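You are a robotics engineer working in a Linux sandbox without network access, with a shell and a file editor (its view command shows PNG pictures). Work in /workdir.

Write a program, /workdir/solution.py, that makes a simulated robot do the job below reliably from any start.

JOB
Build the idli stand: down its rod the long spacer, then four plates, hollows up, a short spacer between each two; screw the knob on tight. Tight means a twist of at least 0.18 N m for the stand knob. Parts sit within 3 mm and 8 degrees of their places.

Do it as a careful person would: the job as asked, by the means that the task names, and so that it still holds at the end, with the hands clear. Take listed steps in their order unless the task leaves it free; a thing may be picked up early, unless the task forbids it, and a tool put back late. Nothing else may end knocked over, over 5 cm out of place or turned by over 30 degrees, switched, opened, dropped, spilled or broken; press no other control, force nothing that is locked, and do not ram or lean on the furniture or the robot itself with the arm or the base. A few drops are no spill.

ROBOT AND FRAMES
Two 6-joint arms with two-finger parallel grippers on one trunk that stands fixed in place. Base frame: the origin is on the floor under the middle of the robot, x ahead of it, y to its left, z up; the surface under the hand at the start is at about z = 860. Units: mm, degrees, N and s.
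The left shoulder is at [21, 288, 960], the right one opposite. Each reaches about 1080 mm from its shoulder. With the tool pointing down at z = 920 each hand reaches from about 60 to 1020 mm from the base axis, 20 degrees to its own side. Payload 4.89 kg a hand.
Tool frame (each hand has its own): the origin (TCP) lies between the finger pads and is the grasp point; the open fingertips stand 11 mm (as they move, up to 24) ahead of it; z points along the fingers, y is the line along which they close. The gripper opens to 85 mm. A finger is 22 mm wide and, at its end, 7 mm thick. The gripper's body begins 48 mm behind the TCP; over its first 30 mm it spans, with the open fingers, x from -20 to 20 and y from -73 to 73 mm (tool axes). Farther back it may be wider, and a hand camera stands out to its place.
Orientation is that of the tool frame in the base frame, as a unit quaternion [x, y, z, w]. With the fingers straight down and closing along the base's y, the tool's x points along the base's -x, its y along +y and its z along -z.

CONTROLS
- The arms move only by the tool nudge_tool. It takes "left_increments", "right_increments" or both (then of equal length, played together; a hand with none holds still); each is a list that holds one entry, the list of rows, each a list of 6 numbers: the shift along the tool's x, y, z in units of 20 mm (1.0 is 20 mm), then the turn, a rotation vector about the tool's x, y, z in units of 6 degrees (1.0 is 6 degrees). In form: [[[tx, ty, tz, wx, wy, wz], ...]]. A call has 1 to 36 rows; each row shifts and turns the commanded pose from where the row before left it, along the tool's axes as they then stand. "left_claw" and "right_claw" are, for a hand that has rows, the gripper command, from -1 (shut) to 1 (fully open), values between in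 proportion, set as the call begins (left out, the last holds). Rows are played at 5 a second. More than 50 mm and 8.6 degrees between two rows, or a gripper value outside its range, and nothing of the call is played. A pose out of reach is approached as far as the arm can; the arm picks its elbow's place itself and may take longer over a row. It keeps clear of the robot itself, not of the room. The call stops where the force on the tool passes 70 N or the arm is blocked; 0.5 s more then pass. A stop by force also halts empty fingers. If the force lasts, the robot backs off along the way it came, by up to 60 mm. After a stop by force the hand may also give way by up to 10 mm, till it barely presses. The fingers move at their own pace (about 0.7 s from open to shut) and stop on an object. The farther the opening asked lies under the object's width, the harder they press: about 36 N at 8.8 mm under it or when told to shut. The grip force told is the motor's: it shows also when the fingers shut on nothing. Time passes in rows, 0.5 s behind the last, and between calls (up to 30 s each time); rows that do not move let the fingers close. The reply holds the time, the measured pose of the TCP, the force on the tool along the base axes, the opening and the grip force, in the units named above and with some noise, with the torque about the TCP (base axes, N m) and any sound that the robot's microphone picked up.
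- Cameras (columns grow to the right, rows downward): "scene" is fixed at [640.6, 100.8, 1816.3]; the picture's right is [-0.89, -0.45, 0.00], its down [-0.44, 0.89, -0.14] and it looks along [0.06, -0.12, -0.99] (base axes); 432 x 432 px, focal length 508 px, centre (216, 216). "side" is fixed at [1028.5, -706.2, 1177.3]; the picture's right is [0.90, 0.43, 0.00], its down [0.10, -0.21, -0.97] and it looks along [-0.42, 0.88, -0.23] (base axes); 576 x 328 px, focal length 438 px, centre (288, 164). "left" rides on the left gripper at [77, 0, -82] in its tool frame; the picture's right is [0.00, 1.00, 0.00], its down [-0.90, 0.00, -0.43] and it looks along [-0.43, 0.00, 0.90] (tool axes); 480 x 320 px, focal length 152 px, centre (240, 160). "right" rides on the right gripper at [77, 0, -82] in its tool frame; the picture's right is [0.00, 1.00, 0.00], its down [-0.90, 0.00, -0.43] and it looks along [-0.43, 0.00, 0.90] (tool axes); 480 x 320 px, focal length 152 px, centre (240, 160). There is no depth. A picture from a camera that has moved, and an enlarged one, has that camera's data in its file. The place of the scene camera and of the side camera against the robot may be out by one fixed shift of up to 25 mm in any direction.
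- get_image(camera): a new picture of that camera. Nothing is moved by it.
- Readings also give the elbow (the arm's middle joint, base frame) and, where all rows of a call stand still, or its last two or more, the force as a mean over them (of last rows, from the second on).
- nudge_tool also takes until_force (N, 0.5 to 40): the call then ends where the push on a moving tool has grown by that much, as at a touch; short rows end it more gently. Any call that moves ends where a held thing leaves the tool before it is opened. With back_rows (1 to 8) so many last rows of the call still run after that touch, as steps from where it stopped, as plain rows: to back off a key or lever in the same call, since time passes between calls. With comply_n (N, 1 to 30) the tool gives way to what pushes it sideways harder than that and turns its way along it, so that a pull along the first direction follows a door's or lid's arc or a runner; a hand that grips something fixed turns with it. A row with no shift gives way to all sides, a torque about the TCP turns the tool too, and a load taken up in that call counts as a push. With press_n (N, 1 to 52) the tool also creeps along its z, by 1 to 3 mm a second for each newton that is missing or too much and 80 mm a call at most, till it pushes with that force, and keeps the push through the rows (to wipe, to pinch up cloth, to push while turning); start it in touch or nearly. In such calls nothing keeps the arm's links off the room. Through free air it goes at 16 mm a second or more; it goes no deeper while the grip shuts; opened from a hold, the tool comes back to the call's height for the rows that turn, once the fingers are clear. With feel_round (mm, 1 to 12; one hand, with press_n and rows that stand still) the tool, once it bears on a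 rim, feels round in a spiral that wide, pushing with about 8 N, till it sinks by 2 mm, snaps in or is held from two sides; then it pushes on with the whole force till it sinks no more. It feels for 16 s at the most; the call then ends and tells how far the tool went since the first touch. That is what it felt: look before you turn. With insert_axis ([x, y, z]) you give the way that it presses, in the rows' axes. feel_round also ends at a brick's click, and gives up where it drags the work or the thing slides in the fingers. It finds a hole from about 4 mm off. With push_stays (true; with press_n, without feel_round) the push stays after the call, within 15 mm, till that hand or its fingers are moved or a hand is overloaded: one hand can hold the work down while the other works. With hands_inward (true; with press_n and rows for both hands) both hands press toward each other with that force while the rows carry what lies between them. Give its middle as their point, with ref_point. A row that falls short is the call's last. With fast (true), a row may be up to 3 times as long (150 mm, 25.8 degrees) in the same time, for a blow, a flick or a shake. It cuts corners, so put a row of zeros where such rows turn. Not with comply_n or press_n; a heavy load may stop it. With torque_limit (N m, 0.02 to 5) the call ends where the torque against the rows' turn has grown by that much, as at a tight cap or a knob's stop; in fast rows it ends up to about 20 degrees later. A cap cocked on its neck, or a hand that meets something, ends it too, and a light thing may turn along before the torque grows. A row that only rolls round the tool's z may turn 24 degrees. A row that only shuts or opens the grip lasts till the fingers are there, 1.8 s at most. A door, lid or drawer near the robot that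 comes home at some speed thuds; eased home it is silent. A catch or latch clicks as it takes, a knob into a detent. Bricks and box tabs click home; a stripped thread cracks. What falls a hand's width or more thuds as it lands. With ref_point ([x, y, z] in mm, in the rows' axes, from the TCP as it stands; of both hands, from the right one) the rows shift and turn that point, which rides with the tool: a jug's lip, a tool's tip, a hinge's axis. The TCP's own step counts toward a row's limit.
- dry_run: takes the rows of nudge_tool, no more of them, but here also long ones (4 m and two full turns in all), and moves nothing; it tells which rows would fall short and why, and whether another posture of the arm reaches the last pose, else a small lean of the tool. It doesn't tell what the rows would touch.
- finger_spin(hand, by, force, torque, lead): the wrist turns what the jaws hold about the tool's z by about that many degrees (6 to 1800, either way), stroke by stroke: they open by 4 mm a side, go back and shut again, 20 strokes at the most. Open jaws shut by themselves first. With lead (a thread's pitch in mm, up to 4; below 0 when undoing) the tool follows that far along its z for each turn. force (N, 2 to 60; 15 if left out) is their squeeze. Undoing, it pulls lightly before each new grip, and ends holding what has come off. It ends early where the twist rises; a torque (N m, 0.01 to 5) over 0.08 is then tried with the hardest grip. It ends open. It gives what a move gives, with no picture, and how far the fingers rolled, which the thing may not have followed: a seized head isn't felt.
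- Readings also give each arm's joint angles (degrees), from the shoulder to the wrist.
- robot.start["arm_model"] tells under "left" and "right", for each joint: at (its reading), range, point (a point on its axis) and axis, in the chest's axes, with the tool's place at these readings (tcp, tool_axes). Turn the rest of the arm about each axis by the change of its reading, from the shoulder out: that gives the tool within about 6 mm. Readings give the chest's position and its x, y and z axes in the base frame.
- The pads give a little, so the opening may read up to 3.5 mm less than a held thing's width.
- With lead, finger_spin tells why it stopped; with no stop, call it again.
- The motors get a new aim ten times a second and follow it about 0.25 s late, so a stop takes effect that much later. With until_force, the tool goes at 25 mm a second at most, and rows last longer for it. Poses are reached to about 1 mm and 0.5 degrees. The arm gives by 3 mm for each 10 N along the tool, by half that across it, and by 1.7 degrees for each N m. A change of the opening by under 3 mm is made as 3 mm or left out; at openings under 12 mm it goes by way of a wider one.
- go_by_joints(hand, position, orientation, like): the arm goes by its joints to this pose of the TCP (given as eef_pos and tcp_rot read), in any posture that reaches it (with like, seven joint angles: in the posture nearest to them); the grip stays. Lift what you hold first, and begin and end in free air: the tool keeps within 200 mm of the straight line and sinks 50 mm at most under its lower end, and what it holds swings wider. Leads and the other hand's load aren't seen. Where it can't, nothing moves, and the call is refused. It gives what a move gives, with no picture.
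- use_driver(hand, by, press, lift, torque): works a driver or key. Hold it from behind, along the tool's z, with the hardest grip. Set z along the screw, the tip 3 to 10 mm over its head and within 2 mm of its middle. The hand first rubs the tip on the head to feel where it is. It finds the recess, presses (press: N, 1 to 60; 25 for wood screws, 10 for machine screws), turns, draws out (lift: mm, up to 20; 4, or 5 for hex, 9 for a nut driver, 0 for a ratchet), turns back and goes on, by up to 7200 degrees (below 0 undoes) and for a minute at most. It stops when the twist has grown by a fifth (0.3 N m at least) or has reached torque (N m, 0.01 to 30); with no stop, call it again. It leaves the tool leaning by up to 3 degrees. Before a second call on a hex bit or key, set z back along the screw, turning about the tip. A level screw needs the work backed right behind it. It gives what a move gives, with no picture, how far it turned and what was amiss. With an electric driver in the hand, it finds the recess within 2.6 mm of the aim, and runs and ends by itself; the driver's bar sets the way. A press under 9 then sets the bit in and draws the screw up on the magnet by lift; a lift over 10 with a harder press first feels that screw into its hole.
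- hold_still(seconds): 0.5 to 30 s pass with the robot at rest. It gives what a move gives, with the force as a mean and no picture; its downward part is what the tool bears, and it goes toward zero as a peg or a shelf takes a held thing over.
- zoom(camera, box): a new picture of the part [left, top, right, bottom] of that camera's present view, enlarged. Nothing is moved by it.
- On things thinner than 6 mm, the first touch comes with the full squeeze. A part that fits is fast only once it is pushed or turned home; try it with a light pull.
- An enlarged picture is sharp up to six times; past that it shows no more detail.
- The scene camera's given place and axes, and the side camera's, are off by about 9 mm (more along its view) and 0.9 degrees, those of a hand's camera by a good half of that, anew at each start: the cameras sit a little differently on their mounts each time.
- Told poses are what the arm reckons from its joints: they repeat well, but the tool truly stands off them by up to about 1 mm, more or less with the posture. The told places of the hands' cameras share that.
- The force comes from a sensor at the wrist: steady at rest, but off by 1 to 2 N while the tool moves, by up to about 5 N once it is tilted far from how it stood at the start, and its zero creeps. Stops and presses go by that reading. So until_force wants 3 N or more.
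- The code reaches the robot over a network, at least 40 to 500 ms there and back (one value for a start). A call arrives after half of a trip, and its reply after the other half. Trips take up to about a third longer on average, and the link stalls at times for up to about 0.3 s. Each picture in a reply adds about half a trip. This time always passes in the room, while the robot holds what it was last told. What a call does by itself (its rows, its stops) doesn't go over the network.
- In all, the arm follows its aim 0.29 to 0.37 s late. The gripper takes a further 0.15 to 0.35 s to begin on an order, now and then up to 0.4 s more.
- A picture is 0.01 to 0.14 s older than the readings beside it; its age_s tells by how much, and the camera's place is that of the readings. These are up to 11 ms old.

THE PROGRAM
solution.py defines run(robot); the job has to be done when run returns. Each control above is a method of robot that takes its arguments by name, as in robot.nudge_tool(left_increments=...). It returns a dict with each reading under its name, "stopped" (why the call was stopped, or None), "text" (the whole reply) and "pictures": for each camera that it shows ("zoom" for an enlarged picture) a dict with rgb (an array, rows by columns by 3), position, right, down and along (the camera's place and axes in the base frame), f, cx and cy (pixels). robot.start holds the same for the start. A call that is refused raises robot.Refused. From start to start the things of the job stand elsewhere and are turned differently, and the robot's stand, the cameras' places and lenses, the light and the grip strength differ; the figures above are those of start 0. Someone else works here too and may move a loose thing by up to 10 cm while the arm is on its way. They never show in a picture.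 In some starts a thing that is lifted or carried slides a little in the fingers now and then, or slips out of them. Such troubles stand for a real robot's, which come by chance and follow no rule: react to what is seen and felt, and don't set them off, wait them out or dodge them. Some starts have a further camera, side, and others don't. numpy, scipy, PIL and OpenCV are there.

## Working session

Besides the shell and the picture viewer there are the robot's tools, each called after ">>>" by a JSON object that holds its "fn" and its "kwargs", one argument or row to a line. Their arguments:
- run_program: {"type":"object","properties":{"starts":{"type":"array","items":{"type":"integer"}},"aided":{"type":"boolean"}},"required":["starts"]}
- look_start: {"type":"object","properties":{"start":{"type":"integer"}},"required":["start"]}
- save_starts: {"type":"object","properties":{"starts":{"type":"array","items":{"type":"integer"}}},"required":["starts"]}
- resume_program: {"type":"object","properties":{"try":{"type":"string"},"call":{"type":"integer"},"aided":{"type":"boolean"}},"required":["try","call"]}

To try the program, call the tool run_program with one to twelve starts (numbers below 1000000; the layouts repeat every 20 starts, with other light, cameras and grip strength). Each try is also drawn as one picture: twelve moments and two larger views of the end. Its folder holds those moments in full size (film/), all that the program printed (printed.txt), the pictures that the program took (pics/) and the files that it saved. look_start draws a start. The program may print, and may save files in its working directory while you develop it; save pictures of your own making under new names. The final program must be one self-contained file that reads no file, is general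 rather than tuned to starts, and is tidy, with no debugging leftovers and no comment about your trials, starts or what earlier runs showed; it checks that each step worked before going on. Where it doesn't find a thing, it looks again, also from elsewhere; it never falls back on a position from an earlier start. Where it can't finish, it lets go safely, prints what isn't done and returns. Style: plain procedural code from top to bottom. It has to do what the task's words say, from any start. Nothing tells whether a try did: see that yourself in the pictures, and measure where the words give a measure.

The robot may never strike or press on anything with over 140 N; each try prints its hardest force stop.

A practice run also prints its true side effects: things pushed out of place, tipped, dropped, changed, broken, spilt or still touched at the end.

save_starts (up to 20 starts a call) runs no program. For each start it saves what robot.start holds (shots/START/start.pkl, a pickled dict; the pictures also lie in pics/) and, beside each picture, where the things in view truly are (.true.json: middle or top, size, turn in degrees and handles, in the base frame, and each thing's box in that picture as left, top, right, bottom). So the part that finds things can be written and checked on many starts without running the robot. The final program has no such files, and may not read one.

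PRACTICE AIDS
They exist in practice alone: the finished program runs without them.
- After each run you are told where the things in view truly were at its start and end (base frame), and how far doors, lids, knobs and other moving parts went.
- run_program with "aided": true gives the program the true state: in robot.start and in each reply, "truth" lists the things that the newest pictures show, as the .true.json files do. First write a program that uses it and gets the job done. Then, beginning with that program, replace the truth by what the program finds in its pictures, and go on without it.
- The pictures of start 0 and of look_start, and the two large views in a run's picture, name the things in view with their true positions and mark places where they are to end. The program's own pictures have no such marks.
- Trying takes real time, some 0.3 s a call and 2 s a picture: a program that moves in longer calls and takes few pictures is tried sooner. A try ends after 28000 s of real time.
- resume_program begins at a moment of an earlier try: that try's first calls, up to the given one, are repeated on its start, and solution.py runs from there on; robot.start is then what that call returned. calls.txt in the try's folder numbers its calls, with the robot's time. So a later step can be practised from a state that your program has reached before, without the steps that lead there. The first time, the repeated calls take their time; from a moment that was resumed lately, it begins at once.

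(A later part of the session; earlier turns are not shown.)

```bash
cd /workdir && ls -la . src && cat build.sh && wc -l src/* && cat src/head.txt src/a_base.py
```

```text
.:
total 280
drwxr-xr-x 10 agent agent  4096 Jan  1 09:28 .
drwxr-xr-x 22 root  root   4096 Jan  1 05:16 ..
-rw-r--r--  1 agent agent   183 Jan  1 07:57 build.sh
-rw-r--r--  1 agent agent  3066 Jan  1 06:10 calt.py
drwxr-xr-x  2 agent agent  4096 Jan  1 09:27 data
-rw-r--r--  1 agent agent  3411 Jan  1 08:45 dev.py
-rw-r--r--  1 agent agent  1526 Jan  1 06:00 e1.py
-rw-r--r--  1 agent agent  1820 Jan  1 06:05 e2.py
-rw-r--r--  1 agent agent  1289 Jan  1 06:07 e3.py
-rw-r--r--  1 agent agent  4249 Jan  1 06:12 e4.py
-rw-r--r--  1 agent agent  1442 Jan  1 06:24 e5.py
-rw-r--r--  1 agent agent  1759 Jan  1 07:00 e6.py
-rw-r--r--  1 agent agent  4776 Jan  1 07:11 e7.py
-rw-r--r--  1 agent agent  1150 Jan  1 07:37 e8.py
-rw-r--r--  1 agent agent  2519 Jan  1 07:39 e9.py
-rw-r--r--  1 agent agent 54947 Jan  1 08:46 final.py
-rw-r--r--  1 agent agent   891 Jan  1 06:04 kin.py
-rw-r--r--  1 agent agent  1760 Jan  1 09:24 ld.py
-rw-r--r--  1 agent agent  2207 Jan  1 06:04 lib0.py
-rw-r--r--  1 agent agent  2275 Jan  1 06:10 meas.py
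-rw-r--r--  1 agent agent   409 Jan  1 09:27 mkjobs.py
-rw-r--r--  1 agent agent   626 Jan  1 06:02 mont.py
-rw-r--r--  1 agent agent   197 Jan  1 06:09 ortho.py
drwxr-xr-x  2 agent agent  4096 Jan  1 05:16 pics
-rw-r--r--  1 agent agent  1102 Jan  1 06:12 plan0.py
-rw-r--r--  1 agent agent   845 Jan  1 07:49 prep.py
drwxr-xr-x 38 agent agent  4096 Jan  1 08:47 runs
drwxr-xr-x 42 agent agent  4096 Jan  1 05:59 shots
-rw-r--r--  1 agent agent 58358 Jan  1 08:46 solution.py
drwxr-xr-x  2 agent agent  4096 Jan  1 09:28 src
drwxr-xr-x  2 agent agent  4096 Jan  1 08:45 src_v1
drwxr-xr-x  3 agent agent  4096 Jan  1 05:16 start0
-rw-r--r--  1 agent agent   646 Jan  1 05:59 summ.py
-rw-r--r--  1 agent agent  1159 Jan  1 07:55 t.py
-rw-r--r--  1 agent agent   422 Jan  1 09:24 t_board.py
-rw-r--r--  1 agent agent  1454 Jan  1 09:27 t_clut.py
-rw-r--r--  1 agent agent   900 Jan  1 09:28 t_dbg.py
-rw-r--r--  1 agent agent  1092 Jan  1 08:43 t_hand.py
-rw-r--r--  1 agent agent   889 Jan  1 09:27 t_plan.py
-rw-r--r--  1 agent agent  3252 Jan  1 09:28 t_shift.py
drwxr-xr-x  2 agent agent  4096 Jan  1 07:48 v

src:
total 80
drwxr-xr-x  2 agent agent  4096 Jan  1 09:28 .
drwxr-xr-x 10 agent agent  4096 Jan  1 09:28 ..
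-rw-r--r--  1 agent agent 12369 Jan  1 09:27 a_base.py
-rw-r--r--  1 agent agent  8008 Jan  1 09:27 b_map.py
-rw-r--r--  1 agent agent  7414 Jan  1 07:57 c_fit.py
-rw-r--r--  1 agent agent  6649 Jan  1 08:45 d_find.py
-rw-r--r--  1 agent agent 12500 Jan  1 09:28 e_plan.py
-rw-r--r--  1 agent agent 10707 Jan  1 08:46 f_act.py
-rw-r--r--  1 agent agent   376 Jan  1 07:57 head.txt
cat src/head.txt src/[a-z]_*.py > final.py; cat final.py dev.py > solution.py; python3 -m pyflakes final.py 2>/dev/null; python3 -c "exec(open('solution.py').read())"; wc -l final.py
  267 src/a_base.py
  161 src/b_map.py
  135 src/c_fit.py
  155 src/d_find.py
  218 src/e_plan.py
  258 src/f_act.py
    6 src/head.txt
 1200 total
"""Builds the idli stand: long spacer, four plates with short spacers between them, and the knob screwed on tight.

The hand cameras are calibrated on the counter's speckles and survey it. Each part is found by fitting its edges,
set upright if it isn't, taken, checked in the hand, and lowered down the rod by touch. A part that has moved or
slipped is looked for again.
"""
from functools import lru_cache
from itertools import product
from types import SimpleNamespace

import cv2
import numpy as np
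from scipy import ndimage
from scipy.optimize import least_squares
from scipy.spatial.transform import Rotation

# Lengths are in mm, angles in degrees, forces in N.
UP = np.array([0.0, 0.0, 1.0])
COUNTER = 860.0  # rough height of the counter; the cameras measure it
BOARD = 8.0  # thickness of the parts board
FOOT, ROD = 12.0, 153.0  # heights of the foot's top and of the rod's tip over the stand's underside
TRAVEL = 225.0  # height of the TCP over the counter at which a hand clears the rod
CARRY = 15.0  # step per row with a part in the hand
TIGHT = 0.25  # N m, with a margin over the 0.18 asked

ORDER = ["long spacer"] + ["plate", "short spacer"] * 3 + ["plate", "knob"]
SMALL = ("long spacer", "short spacer", "knob")
# half: half the height; radius: the largest; width: where it is gripped; mouth: the bore's lower end, from the middle;
# shape: what the camera sees of it close by; grip, tilt: the lowest finger corner, from the middle, and the tool's tilt
SIZES = {
    "long spacer": SimpleNamespace(half=13, radius=8, width=16, mouth=-13, shape="long spacer", grip=0, tilt=50),
    "short spacer": SimpleNamespace(half=7, radius=8, width=16, mouth=-7, shape="short spacer", grip=-5.5, tilt=45),
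    "plate": SimpleNamespace(half=12, radius=69, width=18, mouth=-4, shape="hub", grip=1, tilt=45),
    "knob": SimpleNamespace(half=14, radius=14.5, width=29, mouth=-14, shape="knob"),
}


class GiveUp(Exception):
    """A step can't be finished."""


# ---------------------------------------------------------------- arms
# A pose is [x, y, z, heading, tilt]: the fingers lean by tilt from straight down toward heading.
# With a positive tilt the hand camera rides on top. Headings aren't wrapped: they stand for the wrist's winding.

def direction(heading, tilt=90.0):
    """Unit vector that leans by tilt from straight up toward heading."""
    heading, tilt = np.radians([heading, tilt])
    return np.array([np.sin(tilt) * np.cos(heading), np.sin(tilt) * np.sin(heading), np.cos(tilt)])


def tool_axes(heading, tilt):
    return np.column_stack([direction(heading, 90 - tilt), direction(heading - 90), direction(heading, 180 - tilt)])


def pose_with(point, at, heading, tilt):
    """The pose that brings a point of the tool frame to a place."""
    return np.r_[at - tool_axes(heading, tilt) @ point, heading, tilt]


def shifted(pose, shift):
    return pose + np.r_[shift, 0, 0]


def make_arm(robot, name):
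    start = robot.start
    side = -1 if name == "left" else 1
    arm = SimpleNamespace(robot=robot, name=name, side=side, reply=start, lens=np.zeros(6), counter=None, load=None)
    arm.base = np.array(start["chest position"]) + start["arm_model"][name]["point"][0]
    place, arm.axes = measured(arm)
    heading = np.degrees(np.arctan2(arm.axes[1, 0], arm.axes[0, 0]))
    arm.pose = np.r_[place, side * (side * heading % 360), 0.0]
    arm.rest = np.r_[arm.base + [340, -30 * side, 240], 90.0 * side, 0.0]
    camera = start["pictures"][name]
    arm.mount = dict(camera, position=arm.axes.T @ (camera["position"] - place),
                     **{key: arm.axes.T @ camera[key] for key in ("right", "down", "along")})
    return arm


def reading(arm, key):
    return np.array(arm.reply[f"{arm.name}_{key}"], float)


def measured(arm):
    return reading(arm, "eef_pos"), Rotation.from_quat(reading(arm, "tcp_rot")).as_matrix()


def wrist_of(arm, pose):
    """Middles of the wrist's links at a pose, or None where the joints don't reach it."""
    axes = tool_axes(*pose[3:])
    wrist = pose[:3] - 242 * axes[:, 2]
    away = wrist - arm.base
    if np.hypot(*away[:2]) < 220:
        return None
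    swing = np.degrees(np.arctan2(away[1], away[0]) - arm.side * np.arcsin(134 / np.hypot(*away[:2])))
    outward = direction(swing - 90 * arm.side)
    link = -arm.side * np.cross(axes[:, 2], outward)
    link /= np.linalg.norm(link)
    roll = arm.side * np.degrees(np.arctan2(np.cross(-link, axes[:, 0]) @ axes[:, 2], -link @ axes[:, 0]))
    wound = 180 - arm.side * (pose[3] - swing)
    span = np.linalg.norm(wrist - 100 * link - arm.base + 134 * outward)
    if not 220 < span < 806 or abs(roll) > 165 or abs(roll - wound) > 90 or abs(axes[:, 2] @ outward) > 0.9:
        return None
    return np.array([wrist - 50 * link] + [wrist - 100 * link + step * outward for step in (0, 65, 130)])


def between(start, end, step=40.0, turn=8.0):
    """Evenly spaced poses that lead from one pose to another."""
    gap = end - start
    count = int(np.ceil(max(np.linalg.norm(gap[:3]) / step, np.hypot(*gap[3:]) / turn, 1)))
    return start + np.outer(np.arange(1, count + 1) / count, gap)


def play(arm, rows, **options):
    arm.reply = arm.robot.nudge_tool(**{f"{arm.name}_increments": [np.asarray(rows, float).tolist()]}, **options)
    return arm.reply["stopped"]


def move(arm, goal, step=40.0, **options):
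    """Goes straight to a pose. Returns why the arm stopped early, or None."""
    poses = between(arm.pose, goal, step)
    for first in range(0, len(poses), 35):
        start, rows = arm.pose, []
        for pose in poses[first:first + 35]:
            twist = Rotation.from_matrix(arm.axes.T @ tool_axes(*pose[3:])).as_rotvec(degrees=True)
            twist *= 8.5 / max(np.linalg.norm(twist), 8.5)
            rows.append(np.r_[arm.axes.T @ (pose - arm.pose)[:3] / 20, twist / 6])
            arm.pose, arm.axes = pose, arm.axes @ Rotation.from_rotvec(twist, degrees=True).as_matrix()
        stopped = play(arm, rows + [np.zeros(6)], **options)
        place, axes = measured(arm)
        way = arm.pose - start
        if stopped:
            swing = Rotation.from_matrix(tool_axes(*start[3:]).T @ axes).magnitude()
            if np.linalg.norm(way[:3]) > np.hypot(*way[3:]):
                share = (place - start[:3]) @ way[:3] / (way[:3] @ way[:3])
            else:
                share = np.degrees(swing) / max(np.hypot(*way[3:]), 1)
            arm.pose = start + np.clip(share, 0, 1) * way
            arm.axes = tool_axes(*arm.pose[3:])
        # Each pose is reached with some scatter, so the commanded pose is followed through a filter.
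        error = place - arm.pose[:3]
        twist = Rotation.from_matrix(arm.axes.T @ axes).as_rotvec()
        arm.pose = shifted(arm.pose, error * (1.0 if np.linalg.norm(error) > 2 else 0.2))
        arm.axes = arm.axes @ Rotation.from_rotvec(twist * (1.0 if np.linalg.norm(twist) > 0.03 else 0.2)).as_matrix()
        if stopped:
            return stopped
    return None


def set_jaws(arm, opening):
    """Opens or shuts the fingers and returns the opening that they reach."""
    play(arm, np.zeros((6, 6)), **{f"{arm.name}_claw": opening / 42.5 - 1})
    return float(reading(arm, "opening"))


def overhead(job, pose):
    """A pose, raised to travel height if it is lower."""
    return np.r_[pose[:2], max(pose[2], job.counter + TRAVEL), pose[3:]]


def fly(job, arm, goal, step=40.0):
    """Takes a hand up, over everything and down to a pose."""
    start, end = overhead(job, arm.pose), overhead(job, goal)
    route = [start, end, goal]
    if any(wrist_of(arm, pose) is None for pose in between(start, end)):
        route[1:1] = [np.r_[arm.rest[:3], pose[3], 0] for pose in (start, end)]
    for pose in route:
        if np.abs(pose - arm.pose).max() > 1.5 and move(arm, pose, step):
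            return


def travel(job, arm, goal, step=40.0):
    """Flies a hand to a pose, with the other arm out of the way."""
    for other in job.arms:
        if other is not arm and np.linalg.norm((other.pose - other.rest)[:3]) > 30:
            fly(job, other, other.rest)
    fly(job, arm, goal, step)


# ---------------------------------------------------------------- pictures

def with_lens(picture, lens):
    """A picture's camera data, put right by a small shift (mm) and turn (degrees) in its own axes."""
    axes = Rotation.from_matrix(np.column_stack([picture[key] for key in ("right", "down", "along")]))
    right, down, along = (axes * Rotation.from_rotvec(lens[3:6], degrees=True)).as_matrix().T
    return dict(picture, position=picture["position"] + axes.apply(lens[:3]), right=right, down=down, along=along)


def project(picture, points):
    offset = points - picture["position"]
    scale = picture["f"] / np.maximum(offset @ picture["along"], 1)
    return np.stack([picture["cx"] + scale * (offset @ picture["right"]),
                     picture["cy"] + scale * (offset @ picture["down"])], -1)


def on_level(picture, pixels, z):
    """Where the rays through some pixels meet a level plane."""
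    slopes = (pixels - [picture["cx"], picture["cy"]]) / picture["f"]
    rays = picture["along"] + slopes @ np.array([picture["right"], picture["down"]])
    return picture["position"] + rays * (z - picture["position"][2]) / rays[..., 2:]


def sample(image, pixels):
    """An image's values at rows and columns of pixel places; zero outside of it."""
    return cv2.remap(image, (pixels - 0.5).astype(np.float32), None, cv2.INTER_LINEAR)


def take(arm, box=None):
    """A picture of a hand's camera, whole or enlarged, placed by the hand's own reading."""
    if box is None:
        picture = arm.robot.get_image(camera=arm.name)["pictures"][arm.name]
    else:
        picture = arm.robot.zoom(camera=arm.name, box=[int(edge) for edge in box])["pictures"]["zoom"]
    offset = sum(picture[key] * (arm.mount[key] @ arm.mount["position"]) for key in ("right", "down", "along"))
    return with_lens(dict(picture, position=reading(arm, "eef_pos") + offset), arm.lens)


def close_up(arm, point, height):
    """An enlarged picture that spans at least so many mm around a point."""
    place, axes = measured(arm)
    camera = with_lens(arm.mount, arm.lens)
    point = axes.T @ (point - place)
    size = np.array(camera["rgb"].shape[1::-1])
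    share = height * camera["f"] / ((point - camera["position"]) @ camera["along"]) / size[1]
    half = size * np.clip(share, 1 / 6, 2 / 3) / 2
    middle = np.clip(project(camera, point), half, size - half)
    return take(arm, np.r_[middle - half, middle + half])


def viewing_pose(job, arm, target, heading, tilt):
    """The pose at travel height whose camera sees a target clear of the fingers."""
    forward = tool_axes(heading, tilt)[:, 2]
    pose = pose_with(arm.mount["position"], target, heading, tilt)
    return shifted(pose, forward * (job.counter + TRAVEL - pose[2]) / forward[2])


def overlook(job, arm, target, heading, tilt):
    """A whole picture of a target's surroundings, from as near to the viewing pose as the arm gets."""
    handy = np.r_[arm.base[0] + 450, arm.base[1], job.counter + TRAVEL, 90 * arm.side, 0]
    poses = between(viewing_pose(job, arm, target, heading, tilt), handy, 10, 3)
    travel(job, arm, next(pose for pose in poses if wrist_of(arm, pose) is not None))
    return take(arm)


def look_round(job, target, height):
    """Close-ups of a target from three directions that the stand leaves open."""
    options = []
    for arm in job.arms:
        for heading, tilt in product(arm.side * np.arange(40, 360, 20), (35, 20, 0, -20, -35)):
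            pose = viewing_pose(job, arm, target, heading, tilt)
            sight = -tool_axes(heading, tilt)[:, 2]
            ray = target + np.outer(np.arange(0, 200, 10), sight)
            hidden = job.rod is not None and stacked(job) and np.any(
                (apart(ray, job.rod) < 76) & (ray[:, 2] > job.rod[2] - ROD + 36) & (ray[:, 2] < top_deck(job)[2] + 5))
            if wrist_of(arm, pose) is not None and not hidden:
                options.append((arm, pose, sight))
    nearest = min(job.arms, key=lambda arm: np.linalg.norm(target - arm.base))
    chosen = []

    def worth(option):
        arm, pose, sight = option
        novelty = min([np.linalg.norm(sight - other[2]) for other in chosen] + [0.6])
        return novelty + 0.2 * (arm is nearest) + pose[4] / 300 - abs(pose[3] - 60 * arm.side) / 1500

    for _ in range(min(3, len(options))):
        chosen.append(max(options, key=worth))
    pictures = []
    for arm, pose, _ in sorted(chosen, key=lambda option: (option[0].side, abs(option[1][3] - option[0].pose[3]))):
        travel(job, arm, pose)
        pictures.append(close_up(arm, target, height))
    return pictures
```

```bash
cd /workdir && cat src/b_map.py src/c_*.py
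```

```text
# ---------------------------------------------------------------- the counter

def blur(image, sigma):
    return cv2.GaussianBlur(image, (0, 0), sigma)


def log_colours(picture):
    return np.log(picture["rgb"].astype(np.float32) + 8)


def blueness(picture):
    """Close to 1 where a picture shows the blue board, else close to 0."""
    colours = blur(log_colours(picture), 0.6)
    return np.clip((colours[..., 2] - colours[..., 0] - 0.25) / 0.2, 0, 1)


def level_grid(job, step, z):
    x, y = np.meshgrid(np.arange(-560, 280, step), np.arange(-540, 540, step))
    return np.stack([job.middle[0] + x, job.middle[1] + y, np.full(x.shape, z)], -1)


def grain(picture, grid):
    """The fine pattern that a picture shows on a level grid; zero on the board and out of view."""
    pixels = project(picture, grid)
    step = grid[0, 1, 0] - grid[0, 0, 0]
    seen = (sample(1 - blueness(picture), pixels) > 0.9) & ((pixels[..., 1] - picture["cy"]) / picture["f"] < 0.75)
    grey = sample(log_colours(picture).mean(2), pixels) * seen
    fine, coarse = (blur(grey, mm / step) / (blur(np.float32(seen), mm / step) + 1e-6) for mm in (1.3, 5))
    return (fine - coarse) * seen


def tie_points(job, pictures, reach):
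    """Pixels of the same speckles of the counter in each two pictures."""
    grid = level_grid(job, 1.5, job.counter)
    grains = [grain(picture, grid) for picture in pictures]
    half, wide = 11, 11 + reach
    ties = []
    for i, j in zip(*np.triu_indices(len(pictures), 1)):
        pairs = []
        for row in range(wide, grid.shape[0] - wide, 20):
            for column in range(wide, grid.shape[1] - wide, 20):
                patch = grains[i][row - half:row + half + 1, column - half:column + half + 1]
                field = grains[j][row - wide:row + wide + 1, column - wide:column + wide + 1]
                if not (patch.all() and field.all()):
                    continue
                fit = cv2.matchTemplate(field, patch, cv2.TM_CCOEFF_NORMED)
                v, u = np.unravel_index(fit.argmax(), fit.shape)
                if fit[v, u] > 0.8 and 0 < min(u, v) and max(u, v) < 2 * reach:
                    shift = [at - reach + (c - a) / (4 * b - 2 * a - 2 * c + 1e-9)
                             for at, (a, b, c) in ((u, fit[v, u - 1:u + 2]), (v, fit[v - 1:v + 2, u]))]
                    pairs.append([grid[row, column], grid[row, column] + 1.5 * np.r_[shift, 0]])
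        if len(pairs) > 4:
            here, there = np.swapaxes(pairs, 0, 1)
            ties.append((i, j, project(pictures[i], here), project(pictures[j], there)))
    return ties


def calibrate(job, arm, pictures):
    """Finds how a hand's camera sits on its mount, and the counter's height, from the counter's speckles."""
    def misfit(guess):
        placed = [with_lens(picture, guess) for picture in pictures]
        return np.concatenate([(on_level(placed[i], here, guess[6]) - on_level(placed[j], there, guess[6])).ravel()
                               for i, j, here, there in ties])

    guess = np.r_[np.zeros(6), job.counter]
    for reach, loss in ((12, "soft_l1"), (3, "cauchy")):
        ties = tie_points(job, [with_lens(picture, guess) for picture in pictures], reach)
        if len(ties) < 3:
            raise GiveUp(f"the {arm.name} camera could not be calibrated")
        guess = least_squares(misfit, guess, loss=loss, f_scale=0.3).x
    arm.lens, arm.counter = guess[:6], guess[6]


def mark_bare(job, pictures):
    """Notes in each picture where it shows bare board, or bare counter: speckles that two more pictures share."""
    grid = level_grid(job, 2.0, job.counter)
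    grains = [grain(picture, grid) for picture in pictures]
    powers = [blur(pattern ** 2, 2.2) for pattern in grains]
    for picture, pattern, power in zip(pictures, grains, powers):
        likeness = np.sort([2 * blur(pattern * other, 2.2) / (power + strength + 2e-4)
                            for other, strength in zip(grains, powers) if other is not pattern], 0)[-2]
        rows, columns = np.indices(picture["rgb"].shape[:2]) + 0.5
        places = on_level(picture, np.dstack([columns, rows]), job.counter)
        counter = sample(np.clip((likeness - 0.6) / 0.25, 0, 1), (places - grid[0, 0])[..., :2] / 2 + 0.5)
        bare = np.maximum(counter, blueness(picture))
        picture["bare"] = np.dstack([bare, np.maximum(bare, rows < picture["cy"] + 0.05 * picture["f"])])


def see_through(pictures, points):
    """How many pictures see bare surface behind some points, and how many have them in view."""
    return np.moveaxis(sum(sample(picture["bare"], project(picture, points)) for picture in pictures), -1, 0)


def trace_board(job, pictures):
    """Finds the blue board's outline in some pictures. Returns whether it is there."""
    grid = level_grid(job, 2.0, job.counter + BOARD)
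    votes = sum(sample(blueness(picture), project(picture, grid)) for picture in pictures)
    blue = ndimage.binary_opening(votes > max(0.7, 0.2 * len(pictures)), iterations=2)
    patches = ndimage.label(ndimage.binary_dilation(blue, iterations=20))[0] * blue  # the plates cut the blue apart
    areas = np.bincount(patches.ravel(), minlength=2)[1:] * 4
    if areas.max() < 30000:
        return False
    outline = cv2.minAreaRect(np.float32(grid[patches == areas.argmax() + 1][:, :2]))
    job.board = SimpleNamespace(middle=np.array(outline[0]), half=np.array(outline[1]) / 2,
                                axes=np.array([direction(outline[2])[:2], direction(outline[2] + 90)[:2]]))
    return True


def off_board(job, points):
    """How far points lie outside the board's outline; below zero inside."""
    return (np.abs((points[..., :2] - job.board.middle) @ job.board.axes.T) - job.board.half).max(-1)


def floor_at(job, points, margin=0.0):
    return job.counter + BOARD * (off_board(job, points) < margin)


def find_board(job):
    for x, y in ((700, 100), (700, 400), (450, 200), (900, 200)):
        pictures = [overlook(job, arm, np.array([x, -y * arm.side, job.counter]), 60 * arm.side, 30) for arm in job.arms]
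        job.middle = np.array([x + 150.0, 0.0])
        if trace_board(job, pictures):
            job.middle = job.board.middle
            return
    raise GiveUp("the parts board was not found")


def round_patches(job, pictures, heights, inner, outer):
    """Places where something hides the surface out to the inner radius and not from the outer one on, clearest first."""
    radii = 2 * np.hypot(*np.mgrid[-45:46, -45:46])
    core, rim = np.float32(radii <= inner), np.float32((radii >= outer) & (radii <= outer + 7))
    scores = []
    for height in heights:
        grid = level_grid(job, 2.0, height)
        bare, seen = see_through(pictures, grid)
        scores.append(cv2.filter2D((seen - bare) / (seen + 0.3), -1, core / core.sum() - rim / rim.sum()))
    score = blur(np.max(scores, 0), 1.5)
    peaks = (score == ndimage.maximum_filter(score, int(outer))) & (score > 0.25) & (grid[..., 0] > job.front - 5)
    return grid[peaks][np.argsort(-score[peaks])]


def trace_front(job, pictures):
    """Finds the counter's front edge."""
    grid = level_grid(job, 5.0, job.counter)
    bare_share = (see_through(pictures, grid)[0] > 2).mean(0)
    job.front = grid[0, np.argmax(bare_share > 0.2), 0]


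def map_clutter(job, pictures):
    """Columns (x, y, radius, bottom, top) that enclose all that isn't a known part, as far as the pictures bound it."""
    cells = level_grid(job, 12.0, job.counter)
    blocked = cells[..., 0] > job.front + 40
    for middle, radius in [(part.middle, reach_of(part)) for part in job.parts] + [(job.rod, 69)]:
        blocked &= np.hypot(*(cells - middle).T[:2]).T > radius + 12
    tops = cells[..., 2].copy()
    for height in range(12, 220, 10):
        blocked &= see_through(pictures, cells + height * UP)[0] < 1.2
        tops[blocked] = job.counter + height + 5
    job.clutter = np.dstack([cells[..., :2], np.full(tops.shape, 10.0), cells[..., 2], tops])[tops > job.counter]


# ---------------------------------------------------------------- round parts in pictures
# A part is given by its profile: (radius, height) corners, with the height counted from the part's middle.
# Each corner but the first and the last is a circular edge; upright walls show as outlines.

def spacer_profile(half):
    return ((3.4, 0), (3.4, 1.2 - half), (4.6, -half), (7.9, -half), (7.9, half), (4.6, half), (3.4, half - 1.2), (3.4, 0))


PROFILES = {
    "long spacer": spacer_profile(13),
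    "short spacer": spacer_profile(7),
    "knob": ((0, -4), (3.1, -12.8), (4.4, -14), (8.9, -14), (8.9, -4), (14.1, -1), (14.1, 11), (0, 14)),
    "plate": ((66, -12), (69.3, 3), (65, -0.5), (8.9, -0.5), (8.9, 12), (4.3, 12), (3.4, 11), (3.4, -12)),
    "hub": ((8.9, 3), (8.9, 12), (4.3, 12), (3.4, 11), (3.4, 3)),
    "rod": ((2.9, -9), (2.9, -0.8), (2.1, 0), (0, 0)),
}


@lru_cache(maxsize=None)
def edges_seen(kind, slant):
    """Points on the edges that show from so many degrees off a part's axis, and the step along the edge at each."""
    profile = np.array(PROFILES[kind], float)
    points, steps = [], []
    for radius, height in profile[1:-1]:
        count = int(np.clip(3 * radius, 16, 48))
        turn = np.arange(count) * 2 * np.pi / count
        points.append(np.c_[radius * np.cos(turn), radius * np.sin(turn), np.full(count, height)])
        steps.append(np.c_[-np.sin(turn), np.cos(turn), np.zeros(count)] * 2 * np.pi * radius / count)
    for (radius, low), (next_radius, high) in zip(profile, profile[1:]):
        if radius == next_radius and high > low + 3:
            wall = np.array([[0, side * radius, height] for side in (-1, 1) for height in np.arange(low + 1, high, 2)])
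            points.append(wall)
            steps.append(np.tile(2 * UP, (len(wall), 1)))
    points, steps = np.vstack(points), np.vstack(steps)
    solid = cv2.fillPoly(np.zeros((400, 800), np.uint8), [np.int32(10 * (profile + [2, 20]))], 1)
    rays = points[:, None] + np.outer([0.7, 1.5, 3, 5, 8, 12, 18], direction(0, slant))
    section = np.stack([np.hypot(rays[..., 0], rays[..., 1]), rays[..., 2]], -1)
    hidden = sample(cv2.erode(solid, np.ones((5, 5))), 10 * (section + [2, 20])).any(1)
    return points[~hidden], steps[~hidden]


def edge_field(picture, spread):
    """Sharp edges of a picture, whatever their contrast, as doubled directions, spread over so many pixels."""
    fields = picture.setdefault("fields", {})
    if not fields:
        colours = blur(log_colours(picture), 0.8)
        across, down = cv2.Sobel(colours, -1, 1, 0) / 8, cv2.Sobel(colours, -1, 0, 1) / 8
        doubled = np.dstack([(across ** 2 - down ** 2).mean(2), (2 * across * down).mean(2)])
        fields[0] = doubled / (blur(np.linalg.norm(doubled, axis=2), 2.5) + 2e-4)[..., None]
    spread = round(spread * 2) / 2
    if spread not in fields:
        fields[spread] = blur(fields[0], spread) * np.hypot(1, spread)
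    return fields[spread]


def match(pictures, kind, middles, axis, spread):
    """How well a part's edges, with a tolerance of spread mm, are borne out at each of some places, and their length."""
    total, length = np.zeros(len(middles)), 0.0
    centre = middles.mean(0)
    for picture in pictures:
        eye = (picture["position"] - centre) / np.linalg.norm(picture["position"] - centre)
        sideways = np.cross(axis, eye + 1e-6)
        sideways /= np.linalg.norm(sideways)
        axes = np.array([np.cross(sideways, axis), sideways, axis])
        points, steps = (part @ axes for part in edges_seen(kind, 3 * round(np.degrees(np.arccos(axis @ eye)) / 3)))
        camera = np.array([picture[key] for key in ("right", "down", "along")])
        scale = picture["f"] / np.maximum((centre - picture["position"]) @ camera[2], 50)
        run = (project(picture, centre + points + steps / 2) - project(picture, centre + points - steps / 2)) / scale
        run = run[:, 0] + 1j * run[:, 1]
        normals = -run ** 2 / (np.abs(run) + 1e-9)
        weights = np.float32([normals.real, normals.imag]).T.ravel()
        field = edge_field(picture, spread * scale)
        origins, points = np.float32((middles - picture["position"]) @ camera.T), np.float32(points @ camera.T)
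        for first in range(0, len(middles), 4000):
            x, y, z = (origins[first:first + 4000, i, None] + points[:, i] for i in range(3))
            z = picture["f"] / np.maximum(z, 1)
            found = cv2.remap(field, x * z + (picture["cx"] - 0.5), y * z + (picture["cy"] - 0.5), cv2.INTER_LINEAR)
            total[first:first + 4000] += found.reshape(len(x), -1) @ weights
        length += np.abs(run).sum()
    return total / length, length / len(pictures)


def lattice(reach, step):
    """Shifts on a lattice that reaches so far along x, y and z."""
    lines = [np.arange(-(span // step), span // step + 1) * step for span in reach]
    return np.stack(np.meshgrid(*lines, indexing="ij"), -1).reshape(-1, 3)


def refine(pictures, kind, middle, axis, free=(1, 1, 1), may_tilt=False):
    """Settles a part on the edges near a first guess; free tells along which of x, y and z it may shift."""
    for step in (1.2, 0.6, 0.3, 0.15):
        for _ in range(4):
            axes = [axis]
            if may_tilt:
                nudges = np.linalg.svd(axis[None])[2][1:] * step / (60 if kind == "plate" else 12)
                axes += [(axis + nudge) / np.linalg.norm(axis + nudge) for nudge in (*nudges, *-nudges)]
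            middles = middle + lattice(free, 1) * step
            fits, lengths = zip(*(match(pictures, kind, middles, tried, 0.8 * step) for tried in axes))
            turn, shift = np.unravel_index(np.argmax(fits), (len(axes), len(middles)))
            middle, axis = middles[shift], axes[turn]
            if turn == 0 and shift == len(middles) // 2:
                break
    return SimpleNamespace(kind=kind, middle=middle, axis=axis, fit=fits[turn][shift], length=lengths[turn])


def fit_near(pictures, kind, middle, reach, axis=UP, may_tilt=False):
    """The best place for a part of known attitude within some reach of a first guess."""
    middles = middle + lattice(reach, 1.0)
    best = middles[match(pictures, kind, middles, axis, 0.6)[0].argmax()]
    return refine(pictures, kind, best, axis, np.sign(reach), may_tilt)


def attitudes(kind):
    """Directions, about 15 degrees apart, in which a part's axis may point."""
    tilts = range(0, 181 if kind == "knob" else 91, 15)
    return [direction(heading, tilt) for tilt in tilts
            for heading in np.linspace(0, 360, max(1, round(24 * np.sin(np.radians(tilt)))), endpoint=False)]


def depth_under(kind, axis):
    """How far a part reaches down from its middle."""
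    radii, heights = np.transpose(PROFILES[kind])
    return np.max(radii * np.hypot(*axis[:2]) - heights * axis[2])


def fit_loose(pictures, kind, spots):
    """The best place and attitude for a small part that rests on one of some spots."""
    guesses = []
    for axis in attitudes(kind):
        middles = spots + depth_under(kind, axis) * UP
        fits, length = match(pictures, kind, middles, axis, 1.2)
        guesses.append((fits.max() * np.sqrt(length), middles[fits.argmax()], axis))
    guesses.sort(key=lambda guess: -guess[0])
    parts = [refine(pictures, kind, middle, axis, may_tilt=True) for _, middle, axis in guesses[:5]]
    return max(parts, key=lambda part: part.fit * np.sqrt(part.length))
```

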